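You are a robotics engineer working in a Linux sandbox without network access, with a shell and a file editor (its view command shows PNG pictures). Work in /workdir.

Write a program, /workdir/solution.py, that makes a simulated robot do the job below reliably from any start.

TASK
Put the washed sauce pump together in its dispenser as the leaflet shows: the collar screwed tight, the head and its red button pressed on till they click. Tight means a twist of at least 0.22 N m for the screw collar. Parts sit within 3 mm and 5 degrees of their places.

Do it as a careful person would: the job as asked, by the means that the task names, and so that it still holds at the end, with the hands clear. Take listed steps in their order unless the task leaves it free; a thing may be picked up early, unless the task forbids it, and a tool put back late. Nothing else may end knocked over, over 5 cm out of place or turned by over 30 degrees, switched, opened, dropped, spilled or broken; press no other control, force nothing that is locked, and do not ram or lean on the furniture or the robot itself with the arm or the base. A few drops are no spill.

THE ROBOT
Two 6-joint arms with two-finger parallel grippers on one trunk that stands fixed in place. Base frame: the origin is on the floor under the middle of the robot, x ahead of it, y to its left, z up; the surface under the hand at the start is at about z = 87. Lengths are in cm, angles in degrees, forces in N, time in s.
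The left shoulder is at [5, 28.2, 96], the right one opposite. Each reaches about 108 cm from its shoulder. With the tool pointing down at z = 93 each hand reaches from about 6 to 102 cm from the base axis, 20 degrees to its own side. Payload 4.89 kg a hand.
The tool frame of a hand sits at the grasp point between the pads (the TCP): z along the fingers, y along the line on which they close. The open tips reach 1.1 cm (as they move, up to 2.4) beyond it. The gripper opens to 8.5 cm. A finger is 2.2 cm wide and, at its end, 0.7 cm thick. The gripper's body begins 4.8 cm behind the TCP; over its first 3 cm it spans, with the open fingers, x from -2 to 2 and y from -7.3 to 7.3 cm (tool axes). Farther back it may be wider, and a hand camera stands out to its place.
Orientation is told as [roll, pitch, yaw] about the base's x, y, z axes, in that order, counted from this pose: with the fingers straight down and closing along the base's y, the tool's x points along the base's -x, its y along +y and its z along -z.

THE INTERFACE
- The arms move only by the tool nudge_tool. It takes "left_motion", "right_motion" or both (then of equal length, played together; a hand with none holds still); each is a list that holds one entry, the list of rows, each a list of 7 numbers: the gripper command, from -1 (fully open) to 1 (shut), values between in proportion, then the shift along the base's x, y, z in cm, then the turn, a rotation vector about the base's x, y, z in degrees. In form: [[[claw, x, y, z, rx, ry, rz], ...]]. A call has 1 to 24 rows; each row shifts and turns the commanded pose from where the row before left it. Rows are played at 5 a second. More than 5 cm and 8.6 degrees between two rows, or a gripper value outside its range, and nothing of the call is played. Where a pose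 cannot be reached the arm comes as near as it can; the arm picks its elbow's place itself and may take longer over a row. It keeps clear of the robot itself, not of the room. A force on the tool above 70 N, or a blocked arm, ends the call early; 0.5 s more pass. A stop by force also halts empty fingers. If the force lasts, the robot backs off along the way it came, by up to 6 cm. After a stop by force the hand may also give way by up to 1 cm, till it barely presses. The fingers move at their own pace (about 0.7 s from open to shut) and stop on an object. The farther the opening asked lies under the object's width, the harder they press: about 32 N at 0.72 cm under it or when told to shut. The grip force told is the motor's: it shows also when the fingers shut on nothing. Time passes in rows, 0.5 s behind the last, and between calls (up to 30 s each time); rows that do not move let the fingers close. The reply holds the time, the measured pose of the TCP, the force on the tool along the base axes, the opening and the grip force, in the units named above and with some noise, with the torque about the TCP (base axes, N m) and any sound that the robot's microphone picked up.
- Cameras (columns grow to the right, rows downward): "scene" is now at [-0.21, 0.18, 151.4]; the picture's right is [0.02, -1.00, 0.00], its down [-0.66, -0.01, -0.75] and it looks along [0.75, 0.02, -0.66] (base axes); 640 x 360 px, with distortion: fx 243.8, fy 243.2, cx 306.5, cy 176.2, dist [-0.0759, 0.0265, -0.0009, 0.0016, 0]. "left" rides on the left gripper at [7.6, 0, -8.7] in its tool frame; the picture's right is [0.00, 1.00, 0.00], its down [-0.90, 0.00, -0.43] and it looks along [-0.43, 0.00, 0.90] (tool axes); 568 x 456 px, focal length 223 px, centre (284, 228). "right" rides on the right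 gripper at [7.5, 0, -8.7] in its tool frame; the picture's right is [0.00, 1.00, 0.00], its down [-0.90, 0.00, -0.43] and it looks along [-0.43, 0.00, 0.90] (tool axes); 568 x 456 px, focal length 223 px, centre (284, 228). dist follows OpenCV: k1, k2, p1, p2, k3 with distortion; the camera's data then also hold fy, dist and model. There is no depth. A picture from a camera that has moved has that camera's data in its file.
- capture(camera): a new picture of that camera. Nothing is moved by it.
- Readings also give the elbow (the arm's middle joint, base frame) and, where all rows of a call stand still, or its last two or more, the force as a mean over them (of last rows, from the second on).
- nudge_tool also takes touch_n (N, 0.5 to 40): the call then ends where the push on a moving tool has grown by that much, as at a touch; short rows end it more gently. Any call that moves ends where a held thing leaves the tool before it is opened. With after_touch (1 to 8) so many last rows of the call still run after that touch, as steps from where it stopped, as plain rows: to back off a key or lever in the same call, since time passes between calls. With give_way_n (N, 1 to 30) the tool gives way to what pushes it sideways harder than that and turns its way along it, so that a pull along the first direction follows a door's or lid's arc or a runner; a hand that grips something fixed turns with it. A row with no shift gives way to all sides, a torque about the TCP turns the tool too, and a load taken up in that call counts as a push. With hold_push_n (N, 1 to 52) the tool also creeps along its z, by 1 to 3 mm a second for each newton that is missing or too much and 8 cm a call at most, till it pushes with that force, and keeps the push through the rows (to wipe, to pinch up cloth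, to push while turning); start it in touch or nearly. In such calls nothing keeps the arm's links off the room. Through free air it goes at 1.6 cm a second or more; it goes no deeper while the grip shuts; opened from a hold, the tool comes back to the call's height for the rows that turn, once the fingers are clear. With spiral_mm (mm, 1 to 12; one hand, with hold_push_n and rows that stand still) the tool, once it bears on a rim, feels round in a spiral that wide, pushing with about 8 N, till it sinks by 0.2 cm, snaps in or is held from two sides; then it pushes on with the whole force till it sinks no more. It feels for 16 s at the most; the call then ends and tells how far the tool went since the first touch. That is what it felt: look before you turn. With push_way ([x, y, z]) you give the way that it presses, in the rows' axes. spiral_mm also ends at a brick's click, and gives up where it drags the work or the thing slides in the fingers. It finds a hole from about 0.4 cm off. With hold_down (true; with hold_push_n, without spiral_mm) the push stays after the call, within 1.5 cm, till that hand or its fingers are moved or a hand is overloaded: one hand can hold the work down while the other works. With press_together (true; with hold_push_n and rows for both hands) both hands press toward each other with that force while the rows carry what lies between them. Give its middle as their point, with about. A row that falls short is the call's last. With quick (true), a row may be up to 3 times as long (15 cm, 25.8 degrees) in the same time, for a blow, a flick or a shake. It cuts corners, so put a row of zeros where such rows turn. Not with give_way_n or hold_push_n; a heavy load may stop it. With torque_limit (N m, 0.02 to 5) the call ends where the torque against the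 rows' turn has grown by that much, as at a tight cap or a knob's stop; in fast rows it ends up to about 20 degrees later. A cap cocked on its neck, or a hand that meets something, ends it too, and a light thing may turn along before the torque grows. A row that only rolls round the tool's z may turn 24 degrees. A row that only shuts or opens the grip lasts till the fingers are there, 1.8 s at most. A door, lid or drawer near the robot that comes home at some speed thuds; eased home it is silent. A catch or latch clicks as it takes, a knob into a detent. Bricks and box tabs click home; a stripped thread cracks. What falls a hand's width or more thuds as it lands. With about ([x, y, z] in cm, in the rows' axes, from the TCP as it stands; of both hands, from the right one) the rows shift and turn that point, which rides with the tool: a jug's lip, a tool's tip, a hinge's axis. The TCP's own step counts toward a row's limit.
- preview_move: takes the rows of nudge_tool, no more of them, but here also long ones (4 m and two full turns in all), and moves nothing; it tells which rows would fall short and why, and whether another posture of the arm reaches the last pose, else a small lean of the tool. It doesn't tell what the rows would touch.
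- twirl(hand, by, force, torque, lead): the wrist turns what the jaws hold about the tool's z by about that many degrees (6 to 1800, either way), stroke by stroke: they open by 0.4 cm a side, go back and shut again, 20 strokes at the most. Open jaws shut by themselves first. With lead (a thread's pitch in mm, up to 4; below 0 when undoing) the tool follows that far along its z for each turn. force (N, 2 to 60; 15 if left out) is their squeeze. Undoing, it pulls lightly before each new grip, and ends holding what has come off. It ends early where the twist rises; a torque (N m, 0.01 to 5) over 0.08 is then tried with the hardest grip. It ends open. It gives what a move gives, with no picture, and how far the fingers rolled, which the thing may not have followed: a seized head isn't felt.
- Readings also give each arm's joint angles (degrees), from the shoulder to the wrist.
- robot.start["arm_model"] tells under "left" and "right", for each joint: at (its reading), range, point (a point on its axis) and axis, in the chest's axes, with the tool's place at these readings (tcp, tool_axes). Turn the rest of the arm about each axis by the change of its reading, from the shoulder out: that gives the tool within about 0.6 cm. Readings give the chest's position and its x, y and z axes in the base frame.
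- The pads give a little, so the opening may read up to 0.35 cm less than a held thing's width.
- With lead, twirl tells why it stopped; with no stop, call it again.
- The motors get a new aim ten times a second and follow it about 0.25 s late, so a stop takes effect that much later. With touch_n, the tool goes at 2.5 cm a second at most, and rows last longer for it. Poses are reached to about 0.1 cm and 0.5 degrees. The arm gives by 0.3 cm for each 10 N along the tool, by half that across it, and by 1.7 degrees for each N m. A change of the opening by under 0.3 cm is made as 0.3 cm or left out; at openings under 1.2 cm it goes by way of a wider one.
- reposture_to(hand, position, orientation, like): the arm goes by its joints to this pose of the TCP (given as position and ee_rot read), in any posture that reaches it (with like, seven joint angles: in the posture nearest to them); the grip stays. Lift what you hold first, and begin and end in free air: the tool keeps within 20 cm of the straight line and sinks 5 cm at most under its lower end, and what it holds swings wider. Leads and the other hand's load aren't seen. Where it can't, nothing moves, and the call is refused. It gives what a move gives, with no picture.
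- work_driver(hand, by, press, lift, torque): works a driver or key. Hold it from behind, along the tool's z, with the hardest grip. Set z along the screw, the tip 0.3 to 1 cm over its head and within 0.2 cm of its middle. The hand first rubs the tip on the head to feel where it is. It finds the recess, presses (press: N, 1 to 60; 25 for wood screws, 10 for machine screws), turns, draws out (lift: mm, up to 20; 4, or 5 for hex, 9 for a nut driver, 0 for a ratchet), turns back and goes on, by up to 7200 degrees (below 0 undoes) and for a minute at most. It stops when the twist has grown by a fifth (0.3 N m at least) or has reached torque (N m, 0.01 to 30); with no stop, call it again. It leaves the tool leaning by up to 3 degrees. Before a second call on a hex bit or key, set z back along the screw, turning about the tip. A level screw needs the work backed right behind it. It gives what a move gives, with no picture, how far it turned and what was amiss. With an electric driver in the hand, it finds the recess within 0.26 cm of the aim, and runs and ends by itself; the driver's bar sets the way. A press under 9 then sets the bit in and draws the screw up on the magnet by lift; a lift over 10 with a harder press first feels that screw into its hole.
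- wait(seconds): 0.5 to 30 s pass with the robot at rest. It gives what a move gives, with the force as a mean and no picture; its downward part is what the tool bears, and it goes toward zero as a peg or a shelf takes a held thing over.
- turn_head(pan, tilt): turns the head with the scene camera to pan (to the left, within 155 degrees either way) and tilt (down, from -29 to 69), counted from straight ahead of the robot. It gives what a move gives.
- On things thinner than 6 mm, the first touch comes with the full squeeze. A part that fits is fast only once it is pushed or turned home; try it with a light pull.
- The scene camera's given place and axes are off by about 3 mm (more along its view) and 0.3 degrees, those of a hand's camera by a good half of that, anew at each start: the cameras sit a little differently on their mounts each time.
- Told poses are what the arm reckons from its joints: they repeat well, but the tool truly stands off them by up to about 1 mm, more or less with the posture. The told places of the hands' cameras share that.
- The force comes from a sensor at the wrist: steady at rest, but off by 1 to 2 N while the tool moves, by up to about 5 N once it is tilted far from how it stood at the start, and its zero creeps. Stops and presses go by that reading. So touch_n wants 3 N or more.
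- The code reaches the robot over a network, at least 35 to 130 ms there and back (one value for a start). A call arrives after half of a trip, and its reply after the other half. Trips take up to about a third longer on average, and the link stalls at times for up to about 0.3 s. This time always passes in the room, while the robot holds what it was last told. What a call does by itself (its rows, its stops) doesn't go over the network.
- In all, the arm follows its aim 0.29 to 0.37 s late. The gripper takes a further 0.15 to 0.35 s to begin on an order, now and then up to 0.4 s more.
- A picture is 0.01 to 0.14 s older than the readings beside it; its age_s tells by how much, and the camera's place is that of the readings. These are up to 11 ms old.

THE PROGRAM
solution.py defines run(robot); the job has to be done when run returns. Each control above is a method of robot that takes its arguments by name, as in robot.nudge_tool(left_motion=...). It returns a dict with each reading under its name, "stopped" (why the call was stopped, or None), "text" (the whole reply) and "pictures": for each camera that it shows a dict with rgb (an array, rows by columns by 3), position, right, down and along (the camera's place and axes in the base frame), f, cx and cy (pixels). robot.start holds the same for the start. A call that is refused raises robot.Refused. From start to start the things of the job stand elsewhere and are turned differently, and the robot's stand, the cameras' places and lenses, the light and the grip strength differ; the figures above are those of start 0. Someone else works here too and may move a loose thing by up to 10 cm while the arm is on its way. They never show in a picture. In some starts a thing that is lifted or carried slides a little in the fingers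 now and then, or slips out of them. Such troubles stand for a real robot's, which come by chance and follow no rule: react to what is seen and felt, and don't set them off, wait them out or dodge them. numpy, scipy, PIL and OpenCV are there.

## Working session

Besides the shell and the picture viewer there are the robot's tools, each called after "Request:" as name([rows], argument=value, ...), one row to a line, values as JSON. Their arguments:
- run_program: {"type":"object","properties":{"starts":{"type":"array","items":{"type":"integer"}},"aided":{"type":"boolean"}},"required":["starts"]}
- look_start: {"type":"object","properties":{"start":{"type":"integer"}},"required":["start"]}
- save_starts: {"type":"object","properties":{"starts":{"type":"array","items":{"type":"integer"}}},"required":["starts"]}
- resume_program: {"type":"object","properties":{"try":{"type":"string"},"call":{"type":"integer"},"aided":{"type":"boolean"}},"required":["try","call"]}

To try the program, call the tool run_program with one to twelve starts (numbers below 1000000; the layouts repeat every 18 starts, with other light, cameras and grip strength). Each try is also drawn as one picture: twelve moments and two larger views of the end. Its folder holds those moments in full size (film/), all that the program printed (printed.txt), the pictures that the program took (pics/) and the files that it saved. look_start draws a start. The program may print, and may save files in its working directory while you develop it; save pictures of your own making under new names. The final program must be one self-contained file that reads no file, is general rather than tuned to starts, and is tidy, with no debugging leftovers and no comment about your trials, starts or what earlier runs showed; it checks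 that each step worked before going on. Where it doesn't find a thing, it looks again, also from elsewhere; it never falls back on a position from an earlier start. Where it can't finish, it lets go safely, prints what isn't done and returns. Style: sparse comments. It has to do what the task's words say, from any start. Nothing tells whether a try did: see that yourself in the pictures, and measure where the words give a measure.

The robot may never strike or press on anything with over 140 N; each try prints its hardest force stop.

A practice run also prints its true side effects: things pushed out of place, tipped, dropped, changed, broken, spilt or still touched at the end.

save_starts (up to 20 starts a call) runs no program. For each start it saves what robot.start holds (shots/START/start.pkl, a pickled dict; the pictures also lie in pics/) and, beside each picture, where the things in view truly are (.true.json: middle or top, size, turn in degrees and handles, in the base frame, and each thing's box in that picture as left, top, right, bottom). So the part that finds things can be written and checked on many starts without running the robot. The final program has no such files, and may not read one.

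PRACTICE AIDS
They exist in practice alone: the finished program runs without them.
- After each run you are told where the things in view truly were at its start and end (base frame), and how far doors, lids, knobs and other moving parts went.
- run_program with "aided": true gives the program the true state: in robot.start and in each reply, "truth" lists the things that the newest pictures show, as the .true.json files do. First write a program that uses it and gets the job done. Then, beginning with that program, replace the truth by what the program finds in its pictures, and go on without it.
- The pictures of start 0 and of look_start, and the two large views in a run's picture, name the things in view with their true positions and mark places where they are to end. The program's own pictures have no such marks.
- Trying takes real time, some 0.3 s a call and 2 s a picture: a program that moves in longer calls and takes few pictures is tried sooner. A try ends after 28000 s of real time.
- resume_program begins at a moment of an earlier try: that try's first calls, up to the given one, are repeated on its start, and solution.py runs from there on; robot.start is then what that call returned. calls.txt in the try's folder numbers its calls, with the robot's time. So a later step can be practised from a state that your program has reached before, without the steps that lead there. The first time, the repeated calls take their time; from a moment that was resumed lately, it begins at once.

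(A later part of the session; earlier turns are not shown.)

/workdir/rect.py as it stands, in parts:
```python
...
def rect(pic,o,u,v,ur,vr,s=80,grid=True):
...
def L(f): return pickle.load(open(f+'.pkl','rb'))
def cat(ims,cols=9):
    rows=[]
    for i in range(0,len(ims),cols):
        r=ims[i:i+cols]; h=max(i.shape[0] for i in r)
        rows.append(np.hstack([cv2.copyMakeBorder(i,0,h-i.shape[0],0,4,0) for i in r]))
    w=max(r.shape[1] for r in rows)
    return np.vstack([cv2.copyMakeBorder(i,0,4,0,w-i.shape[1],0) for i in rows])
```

```bash
cd /workdir; ls; ls runs; cat lib0.py; cat lib1.py; cat exp_common.py
```

```text
exp_common.py
lib0.py
lib1.py
mont.py
pics
rect.py
runs
shots
solution.py
start0
tab.py
tab2.py
tab3.py
v
002_start1
003_start2
005_start1
006_start1
007_start9
008_start2
009_start9
010_start9
011_start9
012_start9
013_start17
import numpy as np, cv2, time, pickle
from scipy.spatial.transform import Rotation as Rot
DOWN=np.diag([-1.,1.,-1.])
def rpy(r,p,y): return Rot.from_euler('xyz',[r,p,y],degrees=True).as_matrix()
class Arm:
    def __init__(s,robot,side):
        s.robot=robot; s.side=side; s.take(robot.start); s.sync(); s.claw=-1
    def take(s,r):
        s.r=r; s.p=np.array(r[s.side+'_position'],float); s.R=rpy(*r[s.side+'_ee_rot'])
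        s.F=np.array(r[s.side+'_contact_force']); s.T=np.array(r[s.side+'_torque']); s.w=r[s.side+'_gripper_width']
    def sync(s): s.cp=s.p.copy(); s.cR=s.R.copy()
    def rows(s,rows,**k):
        r=s.robot.nudge_tool(**{s.side+'_motion':[[list(map(float,x)) for x in rows]]},**k); s.take(r); return r
    def go(s,p,R=None,step=4.,turn=8.,**k):
        R=s.R if R is None else R
        d=np.array(p)-s.p; rv=Rot.from_matrix(R@s.R.T).as_rotvec(degrees=True)
        n=int(max(1,np.ceil(np.linalg.norm(d)/step),np.ceil(np.linalg.norm(rv)/turn)))
        rows=[[s.claw,*(d/n),*(rv/n)]]*n
        for i in range(0,n,24): r=s.rows(rows[i:i+24],**k)
        return r
def save(pic,name):
    cv2.imwrite(name+'.png',pic['rgb'][:,:,::-1]); pickle.dump(pic,open(name+'.pkl','wb'))
def tip(w): return 1.1+np.sqrt(5.75**2-(w/2-.55)**2)-4.4
def cl(w): return float(np.clip(1-2*w/8.5,-1,1))
def axes(x,z):
    x=np.array(x,float);z=np.array(z,float);z/=np.linalg.norm(z);x=x-z*(x@z);x/=np.linalg.norm(x)
    return np.array([x,np.cross(z,x),z]).T@DOWN
def grip(A,w,n=1):
    A.claw=cl(w); return A.rows([[A.claw,0,0,0,0,0,0]]*n)
def truth(robot,A=None):
    r=robot.capture(camera='scene' if A is None else A.side)
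    for t in r['truth']: TT[t['name']]=t
    return r
TT={}
def st(A,tag,r=None):
    r=r or A.r
    extra=[l for l in r['text'].split('\n') if not any(l.startswith(k) for k in('time_s','left_','right_','chest','head pan','left joints','right joints'))]
    print('%-14s t=%.0f p=%s rot=%s w=%.2f g=%.0f F=%s T=%s %s'%(tag,r['time_s'],A.p,r[A.side+'_ee_rot'],A.w,r[A.side+'_gripper_force'],A.F,A.T,' | '.join(e[:110] for e in extra)))
def show(robot,A,n,name):
    r=truth(robot,A); save(r['pictures'][A.side],name)
    t=[t for t in r['truth'] if t['name']==n]
    print('   truth',n,[(x['centre'],x['yaw'],x['tilt']) for x in t])
def exact(A,p,R=None,**k):
    A.go(p,R,**k); r=A.robot.wait(seconds=.5); A.take(r); A.go(p,R)
def setup(robot):
    global L,R,d
    L=Arm(robot,'left'); R=Arm(robot,'right')
    for t in robot.start['truth']: TT[t['name']]=t
    if 'sauce dispenser' not in TT: truth(robot)
    d=np.array(TT['sauce dispenser']['centre'])
    for A in (L,R): A.claw=cl(A.w)
def step(A,n,dia,zt,zplace,yaw=0,sq=.5,c=None,op=1.4,H=114):
    robot=A.robot
    c=np.array(TT[n]['centre']) if c is None else c
    s=n.split()[1]
    grip(A,dia+op); z=zt+tip(dia)
    A.go([A.p[0],A.p[1],H]); A.go([c[0],c[1],H],rpy(0,0,yaw)); A.go([c[0],c[1],z+2]); exact(A,[c[0],c[1],z],rpy(0,0,yaw),step=.5)
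    grip(A,dia-sq); st(A,s+' grip'); show(robot,A,n,s+'_grip')
    A.go([c[0],c[1],z+3],step=.5); A.go([c[0],c[1],H]); st(A,s+' up'); show(robot,A,n,s+'_up')
    return zplace+tip(dia)
def put(A,n,dia,zp,h,f=4,off=(0,0),op=1.2,H=114,release=True,R=None):
    robot=A.robot; x,y=d[0]+off[0],d[1]+off[1]
    s=n.split()[1]; A.go([x,y,H],R)
    exact(A,[x,y,zp+h],R); show(robot,A,n,s+'_hover')
    A.go([x,y,zp-.3],step=.3,touch_n=f); st(A,s+' down'); print('   expect',zp); show(robot,A,n,s+'_down')
    if release:
        grip(A,dia+op); A.go([x,y,H],step=2); A.go([d[0]+3,d[1],H]); show(robot,A,n,s+'_done')
```

```bash
cd /workdir; cat rect.py; cat mont.py; cat tab.py; cat tab3.py; ls runs/013_start17; cat solution.py | tail -80
```

```text
import numpy as np,cv2,pickle,sys
def proj(pic,P):
    d=np.asarray(P,float)-pic['position']
    z=d@pic['along']; return np.stack([pic['cx']+pic['f']*(d@pic['right'])/z,pic['cy']+pic['f']*(d@pic['down'])/z],-1)
def rect(pic,o,u,v,ur,vr,s=80,grid=True):
    a=np.arange(ur[0],ur[1],1/s); b=np.arange(vr[1],vr[0],-1/s)
    P=np.array(o)+a[None,:,None]*np.array(u)+b[:,None,None]*np.array(v)
    q=proj(pic,P).astype(np.float32)-0.5
    im=cv2.remap(np.ascontiguousarray(pic['rgb'][:,:,::-1]),q[...,0],q[...,1],cv2.INTER_CUBIC)
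    if grid:
        g=im.copy()
        for x in np.arange(np.ceil(ur[0]*2)/2,ur[1],.5):
            X=int(round((x-ur[0])*s)); cv2.line(g,(X,0),(X,im.shape[0]),(0,255,255) if x%1==0 else (255,255,0),1)
            if x%1==0: cv2.putText(im,'%g'%x,(X+2,12),0,.45,(0,0,255),1)
        for y in np.arange(np.ceil(vr[0]*2)/2,vr[1],.5):
            Y=int(round((vr[1]-y)*s)); cv2.line(g,(0,Y),(im.shape[1],Y),(0,255,255) if y%1==0 else (255,255,0),1)
            if y%1==0: cv2.putText(im,'%g'%y,(2,Y-2),0,.45,(0,0,255),1)
        im=cv2.addWeighted(im,.75,g,.25,0)
    return im
def side(pic,c,r,z,s=80):
    d=np.array([c[0],c[1],0])-pic['position']; d[2]=0; d/=np.linalg.norm(d); u=np.cross(d,[0,0,1])
    return rect(pic,[c[0],c[1],0],u,[0,0,1],(-r,r),z,s)
def top(pic,c,r,s=80): return rect(pic,c,[0,-1,0],[1,0,0],(-r,r),(-r,r),s)
def L(f): return pickle.load(open(f+'.pkl','rb'))
def cat(ims,cols=9):
    rows=[]
    for i in range(0,len(ims),cols):
        r=ims[i:i+cols]; h=max(i.shape[0] for i in r)
        rows.append(np.hstack([cv2.copyMakeBorder(i,0,h-i.shape[0],0,4,0) for i in r]))
    w=max(r.shape[1] for r in rows)
    return np.vstack([cv2.copyMakeBorder(i,0,4,0,w-i.shape[1],0) for i in rows])
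import cv2,sys,numpy as np
# usage: mont.py out cols scale flip [crop x0,y0,x1,y1|-] files...
out,cols,sc,flip,crop=sys.argv[1],int(sys.argv[2]),float(sys.argv[3]),int(sys.argv[4]),sys.argv[5]
ims=[]
for f in sys.argv[6:]:
    im=cv2.imread(f)
    if crop!='-':
        x0,y0,x1,y1=map(int,crop.split(',')); im=im[y0:y1,x0:x1]
    if flip: im=im[::-1,::-1]
    im=cv2.resize(im,None,fx=sc,fy=sc,interpolation=cv2.INTER_CUBIC)
    cv2.putText(im,f.split('/')[-1][:-4],(4,16),0,.55,(0,255,255),1)
    ims.append(im)
h=max(i.shape[0] for i in ims); w=max(i.shape[1] for i in ims)
ims=[cv2.copyMakeBorder(i,0,h-i.shape[0],0,w-i.shape[1],0) for i in ims]
while len(ims)%cols: ims.append(np.zeros_like(ims[0]))
cv2.imwrite(out,np.vstack([np.hstack(ims[i:i+cols]) for i in range(0,len(ims),cols)]))
import json,glob,pickle
for s in range(18):
    T={}
    for f in glob.glob(f'shots/{s}/pics/*.true.json'):
        for t in json.load(open(f))['things']: T[t['name']]=t
    st=pickle.load(open(f'shots/{s}/start.pkl','rb'))
    print('start',s, st['left_position'],st['right_position'],st['head pan, tilt'],st['chest position'])
    for n in sorted(T):
        t=T[n]
        if 'trigger' in n: continue
        print('   %-24s'%n,t['centre'],t.get('size'),t.get('yaw'),t.get('tilt'),t.get('foot_top_z'))
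import json,glob,pickle,collections,sys
for s in map(int,sys.argv[1:]):
    T={}
    for f in glob.glob(f'shots/{s}/pics/*.true.json'):
        for t in json.load(open(f))['things']: T[t['name']]=t
    st=pickle.load(open(f'shots/{s}/start.pkl','rb'))
    print(s,st['left_position'],' '.join('%s(%.1f,%.1f,%.1f|%d,%d)'%(n.split()[-1],*T[n]['centre'],T[n]['yaw'],T[n]['tilt']) for n in sorted(T) if 'size' in T[n] and 'sanit' not in n))
button_own.pkl
button_own.png
button_own_r.pkl
button_pre.pkl
button_pre.png
button_pre_r.pkl
button_side.pkl
button_side.png
button_side_r.pkl
button_under.pkl
button_under.png
button_under_r.pkl
calls.txt
film
film.png
gasket_own.pkl
gasket_own.png
gasket_own_r.pkl
gasket_pre.pkl
gasket_pre.png
gasket_pre_r.pkl
gasket_side.pkl
gasket_side.png
gasket_side_r.pkl
gasket_under.pkl
gasket_under.png
gasket_under_r.pkl
head_own.pkl
head_own.png
head_own_r.pkl
head_pre.pkl
head_pre.png
head_pre_r.pkl
head_side.pkl
head_side.png
head_side_r.pkl
head_under.pkl
head_under.png
head_under_r.pkl
pics
printed.txt
ring_own.pkl
ring_own.png
ring_own_r.pkl
ring_pre.pkl
ring_pre.png
ring_pre_r.pkl
ring_side.pkl
ring_side.png
ring_side_r.pkl
ring_under.pkl
ring_under.png
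ring_under_r.pkl
solution.py
spring_own.pkl
spring_own.png
spring_own_r.pkl
spring_pre.pkl
spring_pre.png
spring_pre_r.pkl
spring_side.pkl
spring_side.png
spring_side_r.pkl
spring_under.pkl
spring_under.png
spring_under_r.pkl
        d=np.array(p)-s.p; rv=Rot.from_matrix(R@s.R.T).as_rotvec(degrees=True)
        n=int(max(1,np.ceil(np.linalg.norm(d)/step),np.ceil(np.linalg.norm(rv)/turn)))
        rows=[[s.claw,*(d/n),*(rv/n)]]*n
        for i in range(0,n,24): r=s.rows(rows[i:i+24],**k)
        return r
def save(pic,name):
    cv2.imwrite(name+'.png',pic['rgb'][:,:,::-1]); pickle.dump(pic,open(name+'.pkl','wb'))
def tip(w): return 1.1+np.sqrt(5.75**2-(w/2-.55)**2)-4.4
def cl(w): return float(np.clip(1-2*w/8.5,-1,1))
def axes(x,z):
    x=np.array(x,float);z=np.array(z,float);z/=np.linalg.norm(z);x=x-z*(x@z);x/=np.linalg.norm(x)
    return np.array([x,np.cross(z,x),z]).T@DOWN
def grip(A,w,n=1):
    A.claw=cl(w); return A.rows([[A.claw,0,0,0,0,0,0]]*n)
def truth(robot,A=None):
    r=robot.capture(camera='scene' if A is None else A.side)
    for t in r['truth']: TT[t['name']]=t
    return r
TT={}
def st(A,tag,r=None):
    r=r or A.r
    extra=[l for l in r['text'].split('\n') if not any(l.startswith(k) for k in('time_s','left_','right_','chest','head pan','left joints','right joints'))]
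    print('%-14s t=%.0f p=%s rot=%s w=%.2f g=%.0f F=%s T=%s %s'%(tag,r['time_s'],A.p,r[A.side+'_ee_rot'],A.w,r[A.side+'_gripper_force'],A.F,A.T,' | '.join(e[:110] for e in extra)))
def show(robot,A,n,name):
    r=truth(robot,A); save(r['pictures'][A.side],name)
    t=[t for t in r['truth'] if t['name']==n]
    print('   truth',n,[(x['centre'],x['yaw'],x['tilt']) for x in t])
def exact(A,p,R=None,**k):
    A.go(p,R,**k); r=A.robot.wait(seconds=.5); A.take(r); A.go(p,R)
def setup(robot):
    global L,R,d
    L=Arm(robot,'left'); R=Arm(robot,'right')
    for t in robot.start['truth']: TT[t['name']]=t
    if 'sauce dispenser' not in TT: truth(robot)
    d=np.array(TT['sauce dispenser']['centre'])
    for A in (L,R): A.claw=cl(A.w)
def step(A,n,dia,zt,zplace,yaw=0,sq=.5,c=None,op=1.4,H=114):
    robot=A.robot
    c=np.array(TT[n]['centre']) if c is None else c
    s=n.split()[1]
    grip(A,dia+op); z=zt+tip(dia)
    A.go([A.p[0],A.p[1],H]); A.go([c[0],c[1],H],rpy(0,0,yaw)); A.go([c[0],c[1],z+2]); exact(A,[c[0],c[1],z],rpy(0,0,yaw),step=.5)
    grip(A,dia-sq); st(A,s+' grip'); show(robot,A,n,s+'_grip')
    A.go([c[0],c[1],z+3],step=.5); A.go([c[0],c[1],H]); st(A,s+' up'); show(robot,A,n,s+'_up')
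    return zplace+tip(dia)
def put(A,n,dia,zp,h,f=4,off=(0,0),op=1.2,H=114,release=True,R=None):
    robot=A.robot; x,y=d[0]+off[0],d[1]+off[1]
    s=n.split()[1]; A.go([x,y,H],R)
    exact(A,[x,y,zp+h],R); show(robot,A,n,s+'_hover')
    A.go([x,y,zp-.3],step=.3,touch_n=f); st(A,s+' down'); print('   expect',zp); show(robot,A,n,s+'_down')
    if release:
        grip(A,dia+op); A.go([x,y,H],step=2); A.go([d[0]+3,d[1],H]); show(robot,A,n,s+'_done')
def run(robot):
    setup(robot)
    def shot(A,n):
        r=robot.capture(camera=A.side); save(r['pictures'][A.side],n); 
        pickle.dump({k:v for k,v in L.r.items() if k!='pictures'},open(n+'_r.pkl','wb'))
    R.go([45,-35,120],rpy(0,0,-90)); RO=axes([0,0,1],[0,1,0])
    R.go([42,-25,112],RO)
    S=np.array([42,5,116.])
    for n,dia,zt,dz,yaw in [('neck gasket',1.25,88.75,0,0),('push button',3.0,88.2,0,0),('portion ring',2.5,88.3,0,0),('return spring',2.1,91.3,1,0),('pump head',3.4,89.3,0,0)]:
        c=np.array(TT[n]['centre']); op=1.4; yy=-90
        if n=='pump head':
            a=np.radians(TT[n]['yaw']); c=c-2.65*np.array([np.cos(a),np.sin(a),0]); yaw=-TT[n]['yaw']; yy=-150
        if n=='neck gasket': c[1]+=1.575; op=.7
        s=n.split()[1]
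        R.go([42,-45,112],RO)
        grip(L,dia+op)
        z=zt+tip(dia)
        L.go([c[0],c[1],108],rpy(0,0,-yaw)); L.go([c[0],c[1],z+2]); L.go([c[0],c[1],z],step=.5); shot(L,s+'_pre')
        r=grip(L,dia-.5); st(L,s)
        L.go([c[0],c[1],z+3],step=1); r=L.go([c[0],c[1],104]); st(L,s); L.go(S,rpy(0,0,-yaw))
        L.go(S,rpy(0,0,-90)); shot(L,s+'_own')
        if n=='pump head': L.go(S,rpy(0,0,0))
        R.go(S+[0,-3.5,-2.4-dz-7.3],RO); shot(R,s+'_side')
        R.go(S+[0,-14,-2.4-6],RO);  L.go(S,rpy(0,0,-90))
        L.go(S,rpy(-75,0,0)@rpy(0,0,-90)); R.go(S+[0,-6-dz*1.7,-7.6-1-dz*.4],RO); shot(R,s+'_under')
        R.go([42,-45,112],RO)
        L.go(S,rpy(0,0,-90)); L.go(S,rpy(0,0,-yaw)); L.go([c[0],c[1],104],rpy(0,0,-yaw)); L.go([c[0],c[1],z+3]); r=L.go([c[0],c[1],z],step=.5,touch_n=5)
        grip(L,dia+op); L.go([c[0],c[1],108])
```

View /workdir/runs/013_start17/film.png

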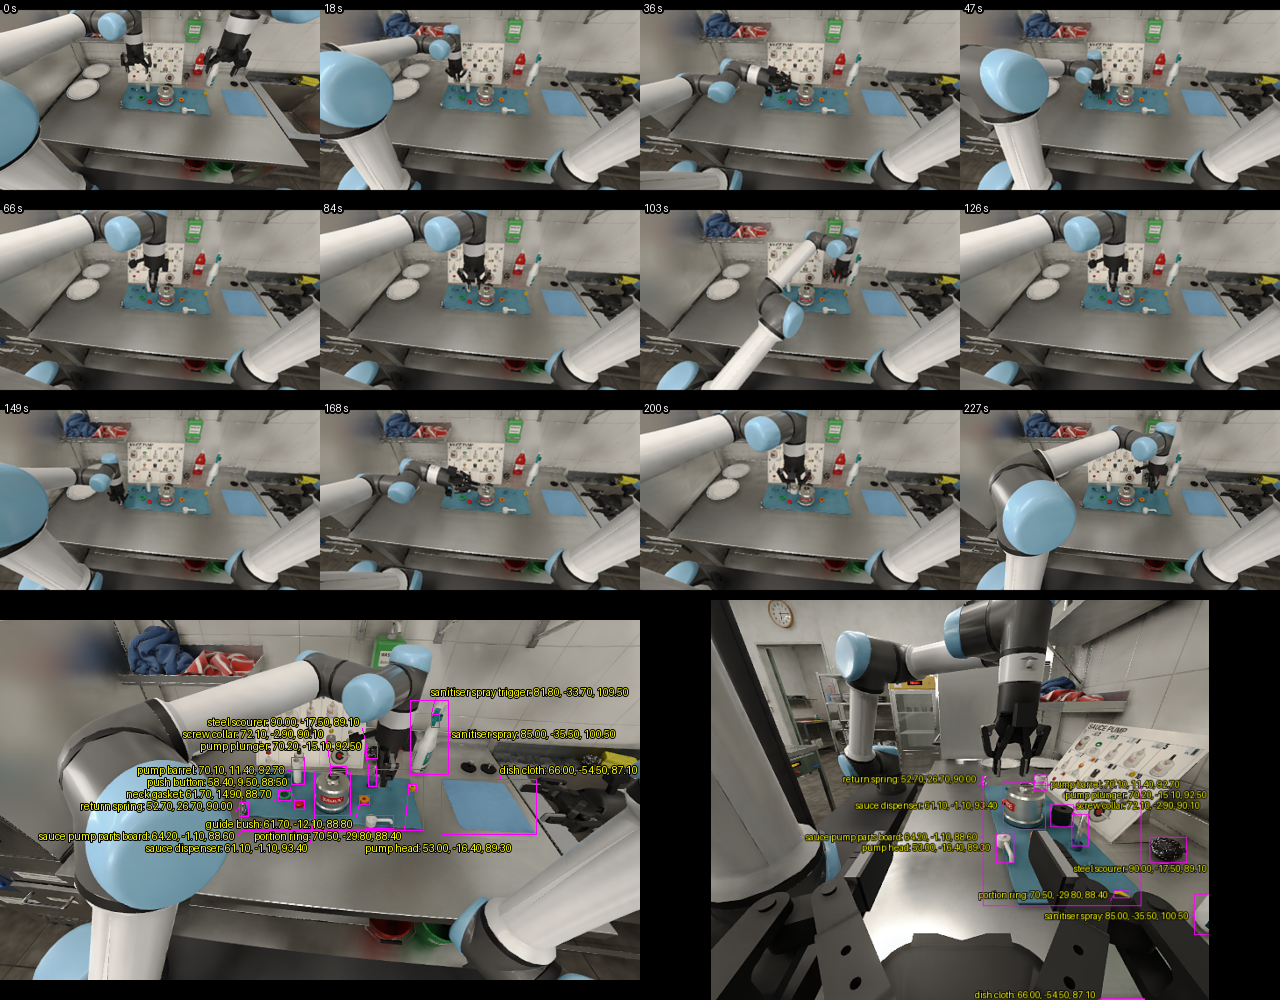

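```bash
cd /workdir; cat runs/013_start17/printed.txt | cut -c1-260; python3 mont.py v/a.png 3 1 1 - runs/013_start17/{spring,head}_{side,under,own}.png
```

```text
gasket         t=16 p=[61.51 17.08 91.18] rot=[0.0, 0.0, 0.0] w=1.16 g=19 F=[-0.2 -0.7  0.6] T=[ 0.11 -0.03  0.01] 
gasket         t=18 p=[ 61.46  17.11 103.97] rot=[-0.1, -0.1, 0.0] w=0.72 g=0 F=[ 0.1 -0.7 -0.9] T=[ 0.1   0.01 -0.01] 
button         t=59 p=[58.26  9.52 91.25] rot=[-0.6, -0.4, 0.2] w=2.49 g=11 F=[ 0.2  1.6 15.1] T=[-0.2  -0.08 -0.08] stops so far: 1, the hardest at 70 N
button         t=61 p=[ 58.19   9.64 104.03] rot=[-0.1, 0.0, 0.3] w=2.52 g=0 F=[ 0.6 -0.6 -0.3] T=[ 0.1   0.08 -0.01] stops so far: 1, the hardest at 70 N
ring           t=103 p=[ 67.18 -20.26 102.5 ] rot=[-0.8, -0.8, 0.0] w=2.00 g=0 F=[ 0.5 -0.8  0. ] T=[0.11 0.08 0.  ] stops so far: 1, the hardest at 70 N
ring           t=104 p=[ 67.3  -21.04 101.79] rot=[-1.3, -1.3, 0.0] w=2.00 g=0 F=[ 0.4 -0.7 -0.2] T=[0.11 0.07 0.  ] left hand out of reach, approached as far as the arm can: row 1 (row 1: joint 3 at its end (1 is at the should | stops so far: 1, the hardest a
spring         t=149 p=[52.41 26.73 93.69] rot=[-0.2, 0.1, 0.0] w=2.03 g=18 F=[-0.4 -0.6  0.3] T=[ 0.09 -0.05  0.  ] stops so far: 1, the hardest at 70 N
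spring         t=151 p=[ 52.53  26.71 103.92] rot=[-0.2, 0.1, 0.0] w=2.03 g=18 F=[ 0.4 -0.3 -0.3] T=[ 0.03  0.06 -0.02] stops so far: 1, the hardest at 70 N
head           t=191 p=[ 52.81 -13.08  91.64] rot=[0.0, 0.0, -87.1] w=3.31 g=18 F=[ 0.5 -0.6  0.5] T=[0.08 0.07 0.  ] stops so far: 1, the hardest at 70 N
head           t=194 p=[ 52.8  -13.14 103.96] rot=[-0.1, 0.0, -87.1] w=3.31 g=18 F=[0.3 0.  0.1] T=[ 0.01  0.04 -0.02] stops so far: 1, the hardest at 70 N
```

View /workdir/v/a.png

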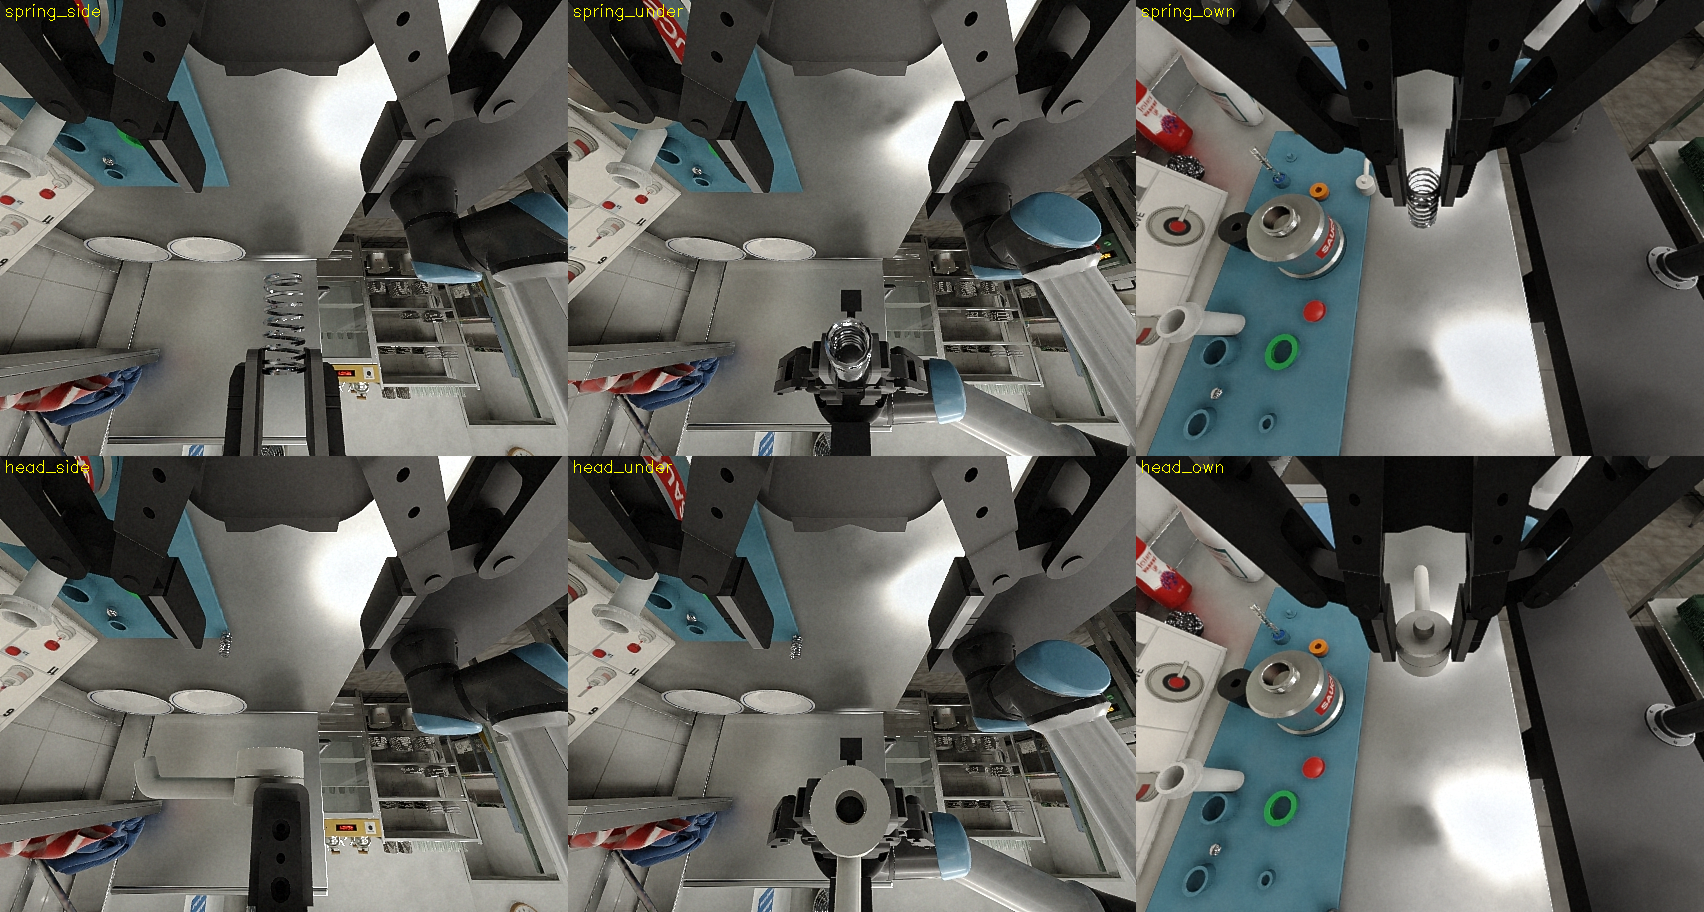

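```bash
cd /workdir; python3 -c "
import json,pickle,numpy as np
t=json.load(open('shots/6/pics/000_scene.true.json'))
print([k for k in t])
for x in t['things'][:20]:
    if x['name'] in('guide bush','pump head','portion ring','sauce dispenser'): print(x)
s=pickle.load(open('shots/6/start.pkl','rb'))
print(s.keys())
for k,v in s['arm_model']['left'].items(): print(k,v)
for n,p in s['pictures'].items(): print(n,{k:v for k,v in p.items() if k!='rgb'})
for i in list(range(18))+[18,19,23,60]:
    s=pickle.load(open(f'shots/{i}/start.pkl','rb')); p=s['pictures']
    print(i,s['chest position'],s['chest axes'][0],p['left']['f'],p['right']['f'],p['scene']['f'],p['left']['cx'],s['left_position'],s['right_position'],s['left_gripper_width'])
"
```

```text
['time_s', 'things']
{'name': 'guide bush', 'centre': [82.1, -10.6, 88.3], 'size': [3.2, 3.2, 1.8], 'yaw': 98.0, 'tilt': 52, 'foot_top_z': [86.2, 90.4]}
{'name': 'portion ring', 'centre': [57.7, -25.2, 88.1], 'size': [2.5, 2.5, 1.2], 'yaw': 108.0, 'tilt': 29, 'foot_top_z': [86.8, 89.4], 'box': [369, 191, 378, 199]}
{'name': 'pump head', 'centre': [57.9, -14.0, 89.3], 'size': [8.7, 3.4, 3.1], 'yaw': 165.0, 'tilt': 0, 'foot_top_z': [87.8, 90.9], 'box': [337, 182, 347, 204]}
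{'name': 'sauce dispenser', 'centre': [66.0, 4.5, 93.4], 'size': [11.6, 11.6, 11.2], 'yaw': -90.0, 'tilt': 0, 'foot_top_z': [87.8, 99.0], 'box': [269, 151, 302, 193]}
dict_keys(['stopped', 'text', 'time_s', 'left_position', 'left_ee_rot', 'left_contact_force', 'left_torque', 'left_gripper_width', 'left_gripper_force', 'left_joint angles', 'left_elbow', 'right_position', 'right_ee_rot', 'right_contact_force', 'right_torque', 'right_gripper_width', 'right_gripper_force', 'right_joint angles', 'right_elbow', 'chest position', 'chest axes', 'head pan, tilt', 'pictures', 'arm_model'])
at [6.26, -3.51, 0.0, 91.26, 87.73, 89.96, 6.15]
range [[-170.0, 170.0], [-95.0, 112.0], [0.0, 0.0], [2.0, 164.0], [-66.0, 273.0], [-170.0, 170.0], [-175.0, 175.0]]
point [[6.0, 42.0, 0.0], [4.5, 28.28, 0.0], [4.5, 28.28, 0.0], [3.34, 41.59, 42.42], [42.27, 37.32, 43.96], [40.89, 24.69, 43.96], [50.83, 23.6, 33.96]]
axis [[0.0, 0.0, -1.0], [0.109, 0.994, 0.0], [0.0, 0.0, 0.0], [0.109, 0.994, 0.0], [-0.109, -0.994, 0.0], [0.994, -0.109, -0.0002], [0.0003, 0.0007, 1.0]]
slides [False, False, False, False, False, False, False]
tcp [50.82, 23.59, 19.76]
tool_axes [[-1.0, 0.0018, 0.0003], [0.0018, 1.0, -0.0007], [-0.0003, -0.0007, -1.0]]
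scene {'position': array([ -0.29,  -0.29, 151.24]), 'right': array([-0.035 , -0.9994,  0.    ]), 'down': array([-0.6771,  0.0237, -0.7355]), 'along': array([ 0.7351, -0.0257, -0.6775]), 'f': 256.2, 'cx': 306.5, 'cy': 176.2, 'fy': 255.6, 'dist': array([-0.0759,  0.0265, -0.0009,  0.0016,  0.    ]), 'model': 'radial', 'age_s': 0.037}
right {'position': array([ 43.36, -23.48, 129.31]), 'right': array([-7.e-04,  1.e+00, -6.e-04]), 'down': array([9.016e-01, 9.000e-04, 4.326e-01]), 'along': array([ 4.326e-01, -2.000e-04, -9.016e-01]), 'f': 223.0, 'cx': 284.0, 'cy': 228.0, 'age_s': 0.048}
left {'position': array([ 43.27,  23.6 , 124.57]), 'right': array([ 6.e-04,  1.e+00, -9.e-04]), 'down': array([ 9.030e-01, -1.000e-04,  4.298e-01]), 'along': array([ 0.4298, -0.0011, -0.903 ]), 'f': 223.0, 'cx': 284.0, 'cy': 228.0, 'age_s': 0.019}
0 [-0.01, 0.01, 96.0] [1.0, -0.0004, 0.0] 223.0 223.0 243.8 284.0 [49.95, 25.45, 118.42] [55.11, -26.62, 114.76] 8.52
1 [-0.0, -0.01, 96.01] [1.0, 0.0, 0.0] 223.0 223.0 275.4 284.0 [45.23, 14.16, 121.09] [56.41, -35.67, 114.34] 8.53
2 [-0.01, -0.01, 95.99] [1.0, 0.0, 0.0] 223.0 223.0 256.9 284.0 [54.35, 13.82, 115.05] [46.68, -31.03, 124.31] 8.5
3 [0.01, 0.01, 96.03] [1.0, -0.0004, 0.0] 223.0 223.0 328.3 284.0 [53.08, 18.04, 116.69] [49.85, -25.61, 120.94] 8.52
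4 [0.01, 0.0, 96.0] [1.0, 0.0, 0.0] 223.0 223.0 325.1 284.0 [44.72, 15.55, 124.11] [47.06, -30.46, 117.82] 8.52
5 [0.02, -0.01, 95.99] [1.0, 0.0, 0.0] 223.0 223.0 248.3 284.0 [46.16, 11.07, 116.37] [47.04, -30.57, 121.9] 8.53
6 [0.01, 0.01, 95.99] [1.0, -0.0004, 0.0] 223.0 223.0 256.2 284.0 [50.83, 23.58, 115.76] [50.89, -23.45, 120.71] 8.52
7 [0.01, -0.0, 96.01] [1.0, 0.0, 0.0] 223.0 223.0 306.8 284.0 [46.54, 8.91, 116.45] [49.86, -40.57, 116.5] 8.53
8 [0.01, -0.0, 95.99] [1.0, 0.0, 0.0] 223.0 223.0 262.5 284.0 [37.82, 8.7, 123.73] [48.77, -27.59, 115.61] 8.53
9 [-0.0, -0.02, 96.01] [1.0, 0.0, 0.0] 223.0 223.0 327.7 284.0 [54.7, 27.2, 116.76] [43.89, -18.04, 123.29] 8.51
10 [0.0, 0.01, 96.0] [1.0, 0.0, 0.0] 223.0 223.0 260.6 284.0 [37.59, 9.62, 124.82] [53.53, -41.81, 118.59] 8.53
11 [0.01, -0.01, 95.99] [1.0, -0.0004, 0.0] 223.0 223.0 255.1 284.0 [44.73, 15.75, 124.61] [57.4, -28.87, 117.54] 8.52
12 [-0.02, -0.01, 96.01] [1.0, 0.0, 0.0] 223.0 223.0 257.2 284.0 [55.48, 22.25, 116.07] [44.5, -16.43, 122.74] 8.51
13 [-0.01, -0.0, 96.0] [1.0, -0.0004, 0.0] 223.0 223.0 317.1 284.0 [50.03, 25.32, 124.19] [51.84, -21.39, 117.97] 8.51
14 [0.01, -0.01, 95.99] [1.0, -0.0004, 0.0] 223.0 223.0 268.6 284.0 [53.02, 18.25, 118.8] [54.76, -28.72, 119.37] 8.52
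15 [0.0, -0.01, 95.99] [1.0, 0.0, 0.0] 223.0 223.0 258.0 284.0 [52.6, 19.3, 116.73] [47.59, -29.6, 122.91] 8.51
16 [-0.01, 0.0, 96.0] [1.0, -0.0004, 0.0] 223.0 223.0 289.6 284.0 [45.41, 13.48, 121.57] [49.53, -26.19, 118.0] 8.53
17 [0.01, -0.0, 95.99] [1.0, -0.0004, 0.0] 223.0 223.0 259.1 284.0 [54.11, 14.68, 114.64] [42.87, -20.17, 123.81] 8.53
18 [0.01, -0.01, 96.01] [1.0, -0.0004, 0.0] 223.0 223.0 266.9 284.0 [51.59, 22.0, 114.62] [51.39, -22.4, 117.85] 8.53
19 [-0.0, 0.01, 96.0] [1.0, -0.0004, 0.0] 223.0 223.0 318.0 284.0 [45.68, 12.79, 118.46] [59.03, -38.8, 117.94] 8.52
23 [0.01, -0.0, 96.0] [1.0, 0.0, 0.0] 223.0 223.0 250.1 284.0 [53.74, 16.01, 116.97] [47.95, -29.12, 122.38] 8.52
60 [-0.0, -0.01, 96.0] [1.0, -0.0004, 0.0] 223.0 223.0 236.7 284.0 [42.92, 20.2, 123.46] [42.88, -20.21, 124.91] 8.53
```

```bash
cd /workdir; python3 -c "
from rect import *
import pickle
p=L('runs/013_start17/head_side'); r=L('runs/013_start17/head_side_r'); c=r['left_position']; print(c,r['left_ee_rot'],p['position'],p['along'])
a=rect(p,[c[0],c[1],c[2]],[1,0,0],[0,0,1],(-7.5,2.5),(-5.5,0),110)
p=L('runs/013_start17/spring_side'); r=L('runs/013_start17/spring_side_r'); c=r['left_position']; print(c)
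b=rect(p,[c[0],c[1],c[2]],[1,0,0],[0,0,1],(-2.2,2.2),(-6.5,-.5),110)
cv2.imwrite('v/a.png',cat([a,b]))"
```

```text
[41.97, 4.96, 115.97] [0.1, 0.0, 0.0] [ 41.89  -7.16 113.64] [ 0.0035  0.9043 -0.4269]
[42.01, 5.04, 115.96]
```

View /workdir/v/a.png

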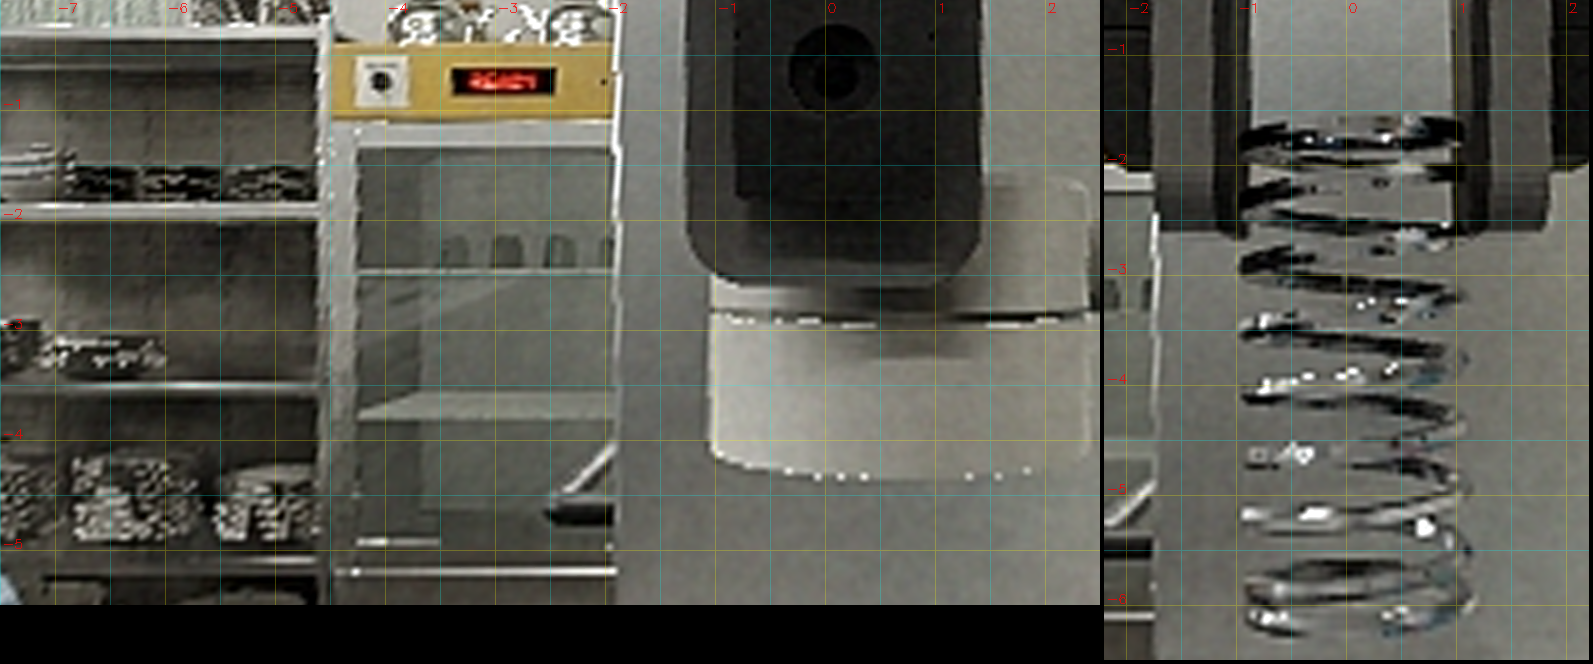

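```bash
cd /workdir; python3 -c "
from rect import *
p=L('runs/013_start17/head_side'); r=L('runs/013_start17/head_side_r'); c=np.array(r['left_position'])+[.65,0,-4.15]
a=rect(p,c,[1,0,0],[0,0,1],(-2,8),(-1,3.6),110)
p=L('runs/013_start17/head_under'); 
b=cv2.resize(p['rgb'][40:170,220:350,::-1],None,fx=4,fy=4,interpolation=cv2.INTER_CUBIC)
cv2.imwrite('v/a.png',cat([a,b]))"
```

```text
(no output)
```

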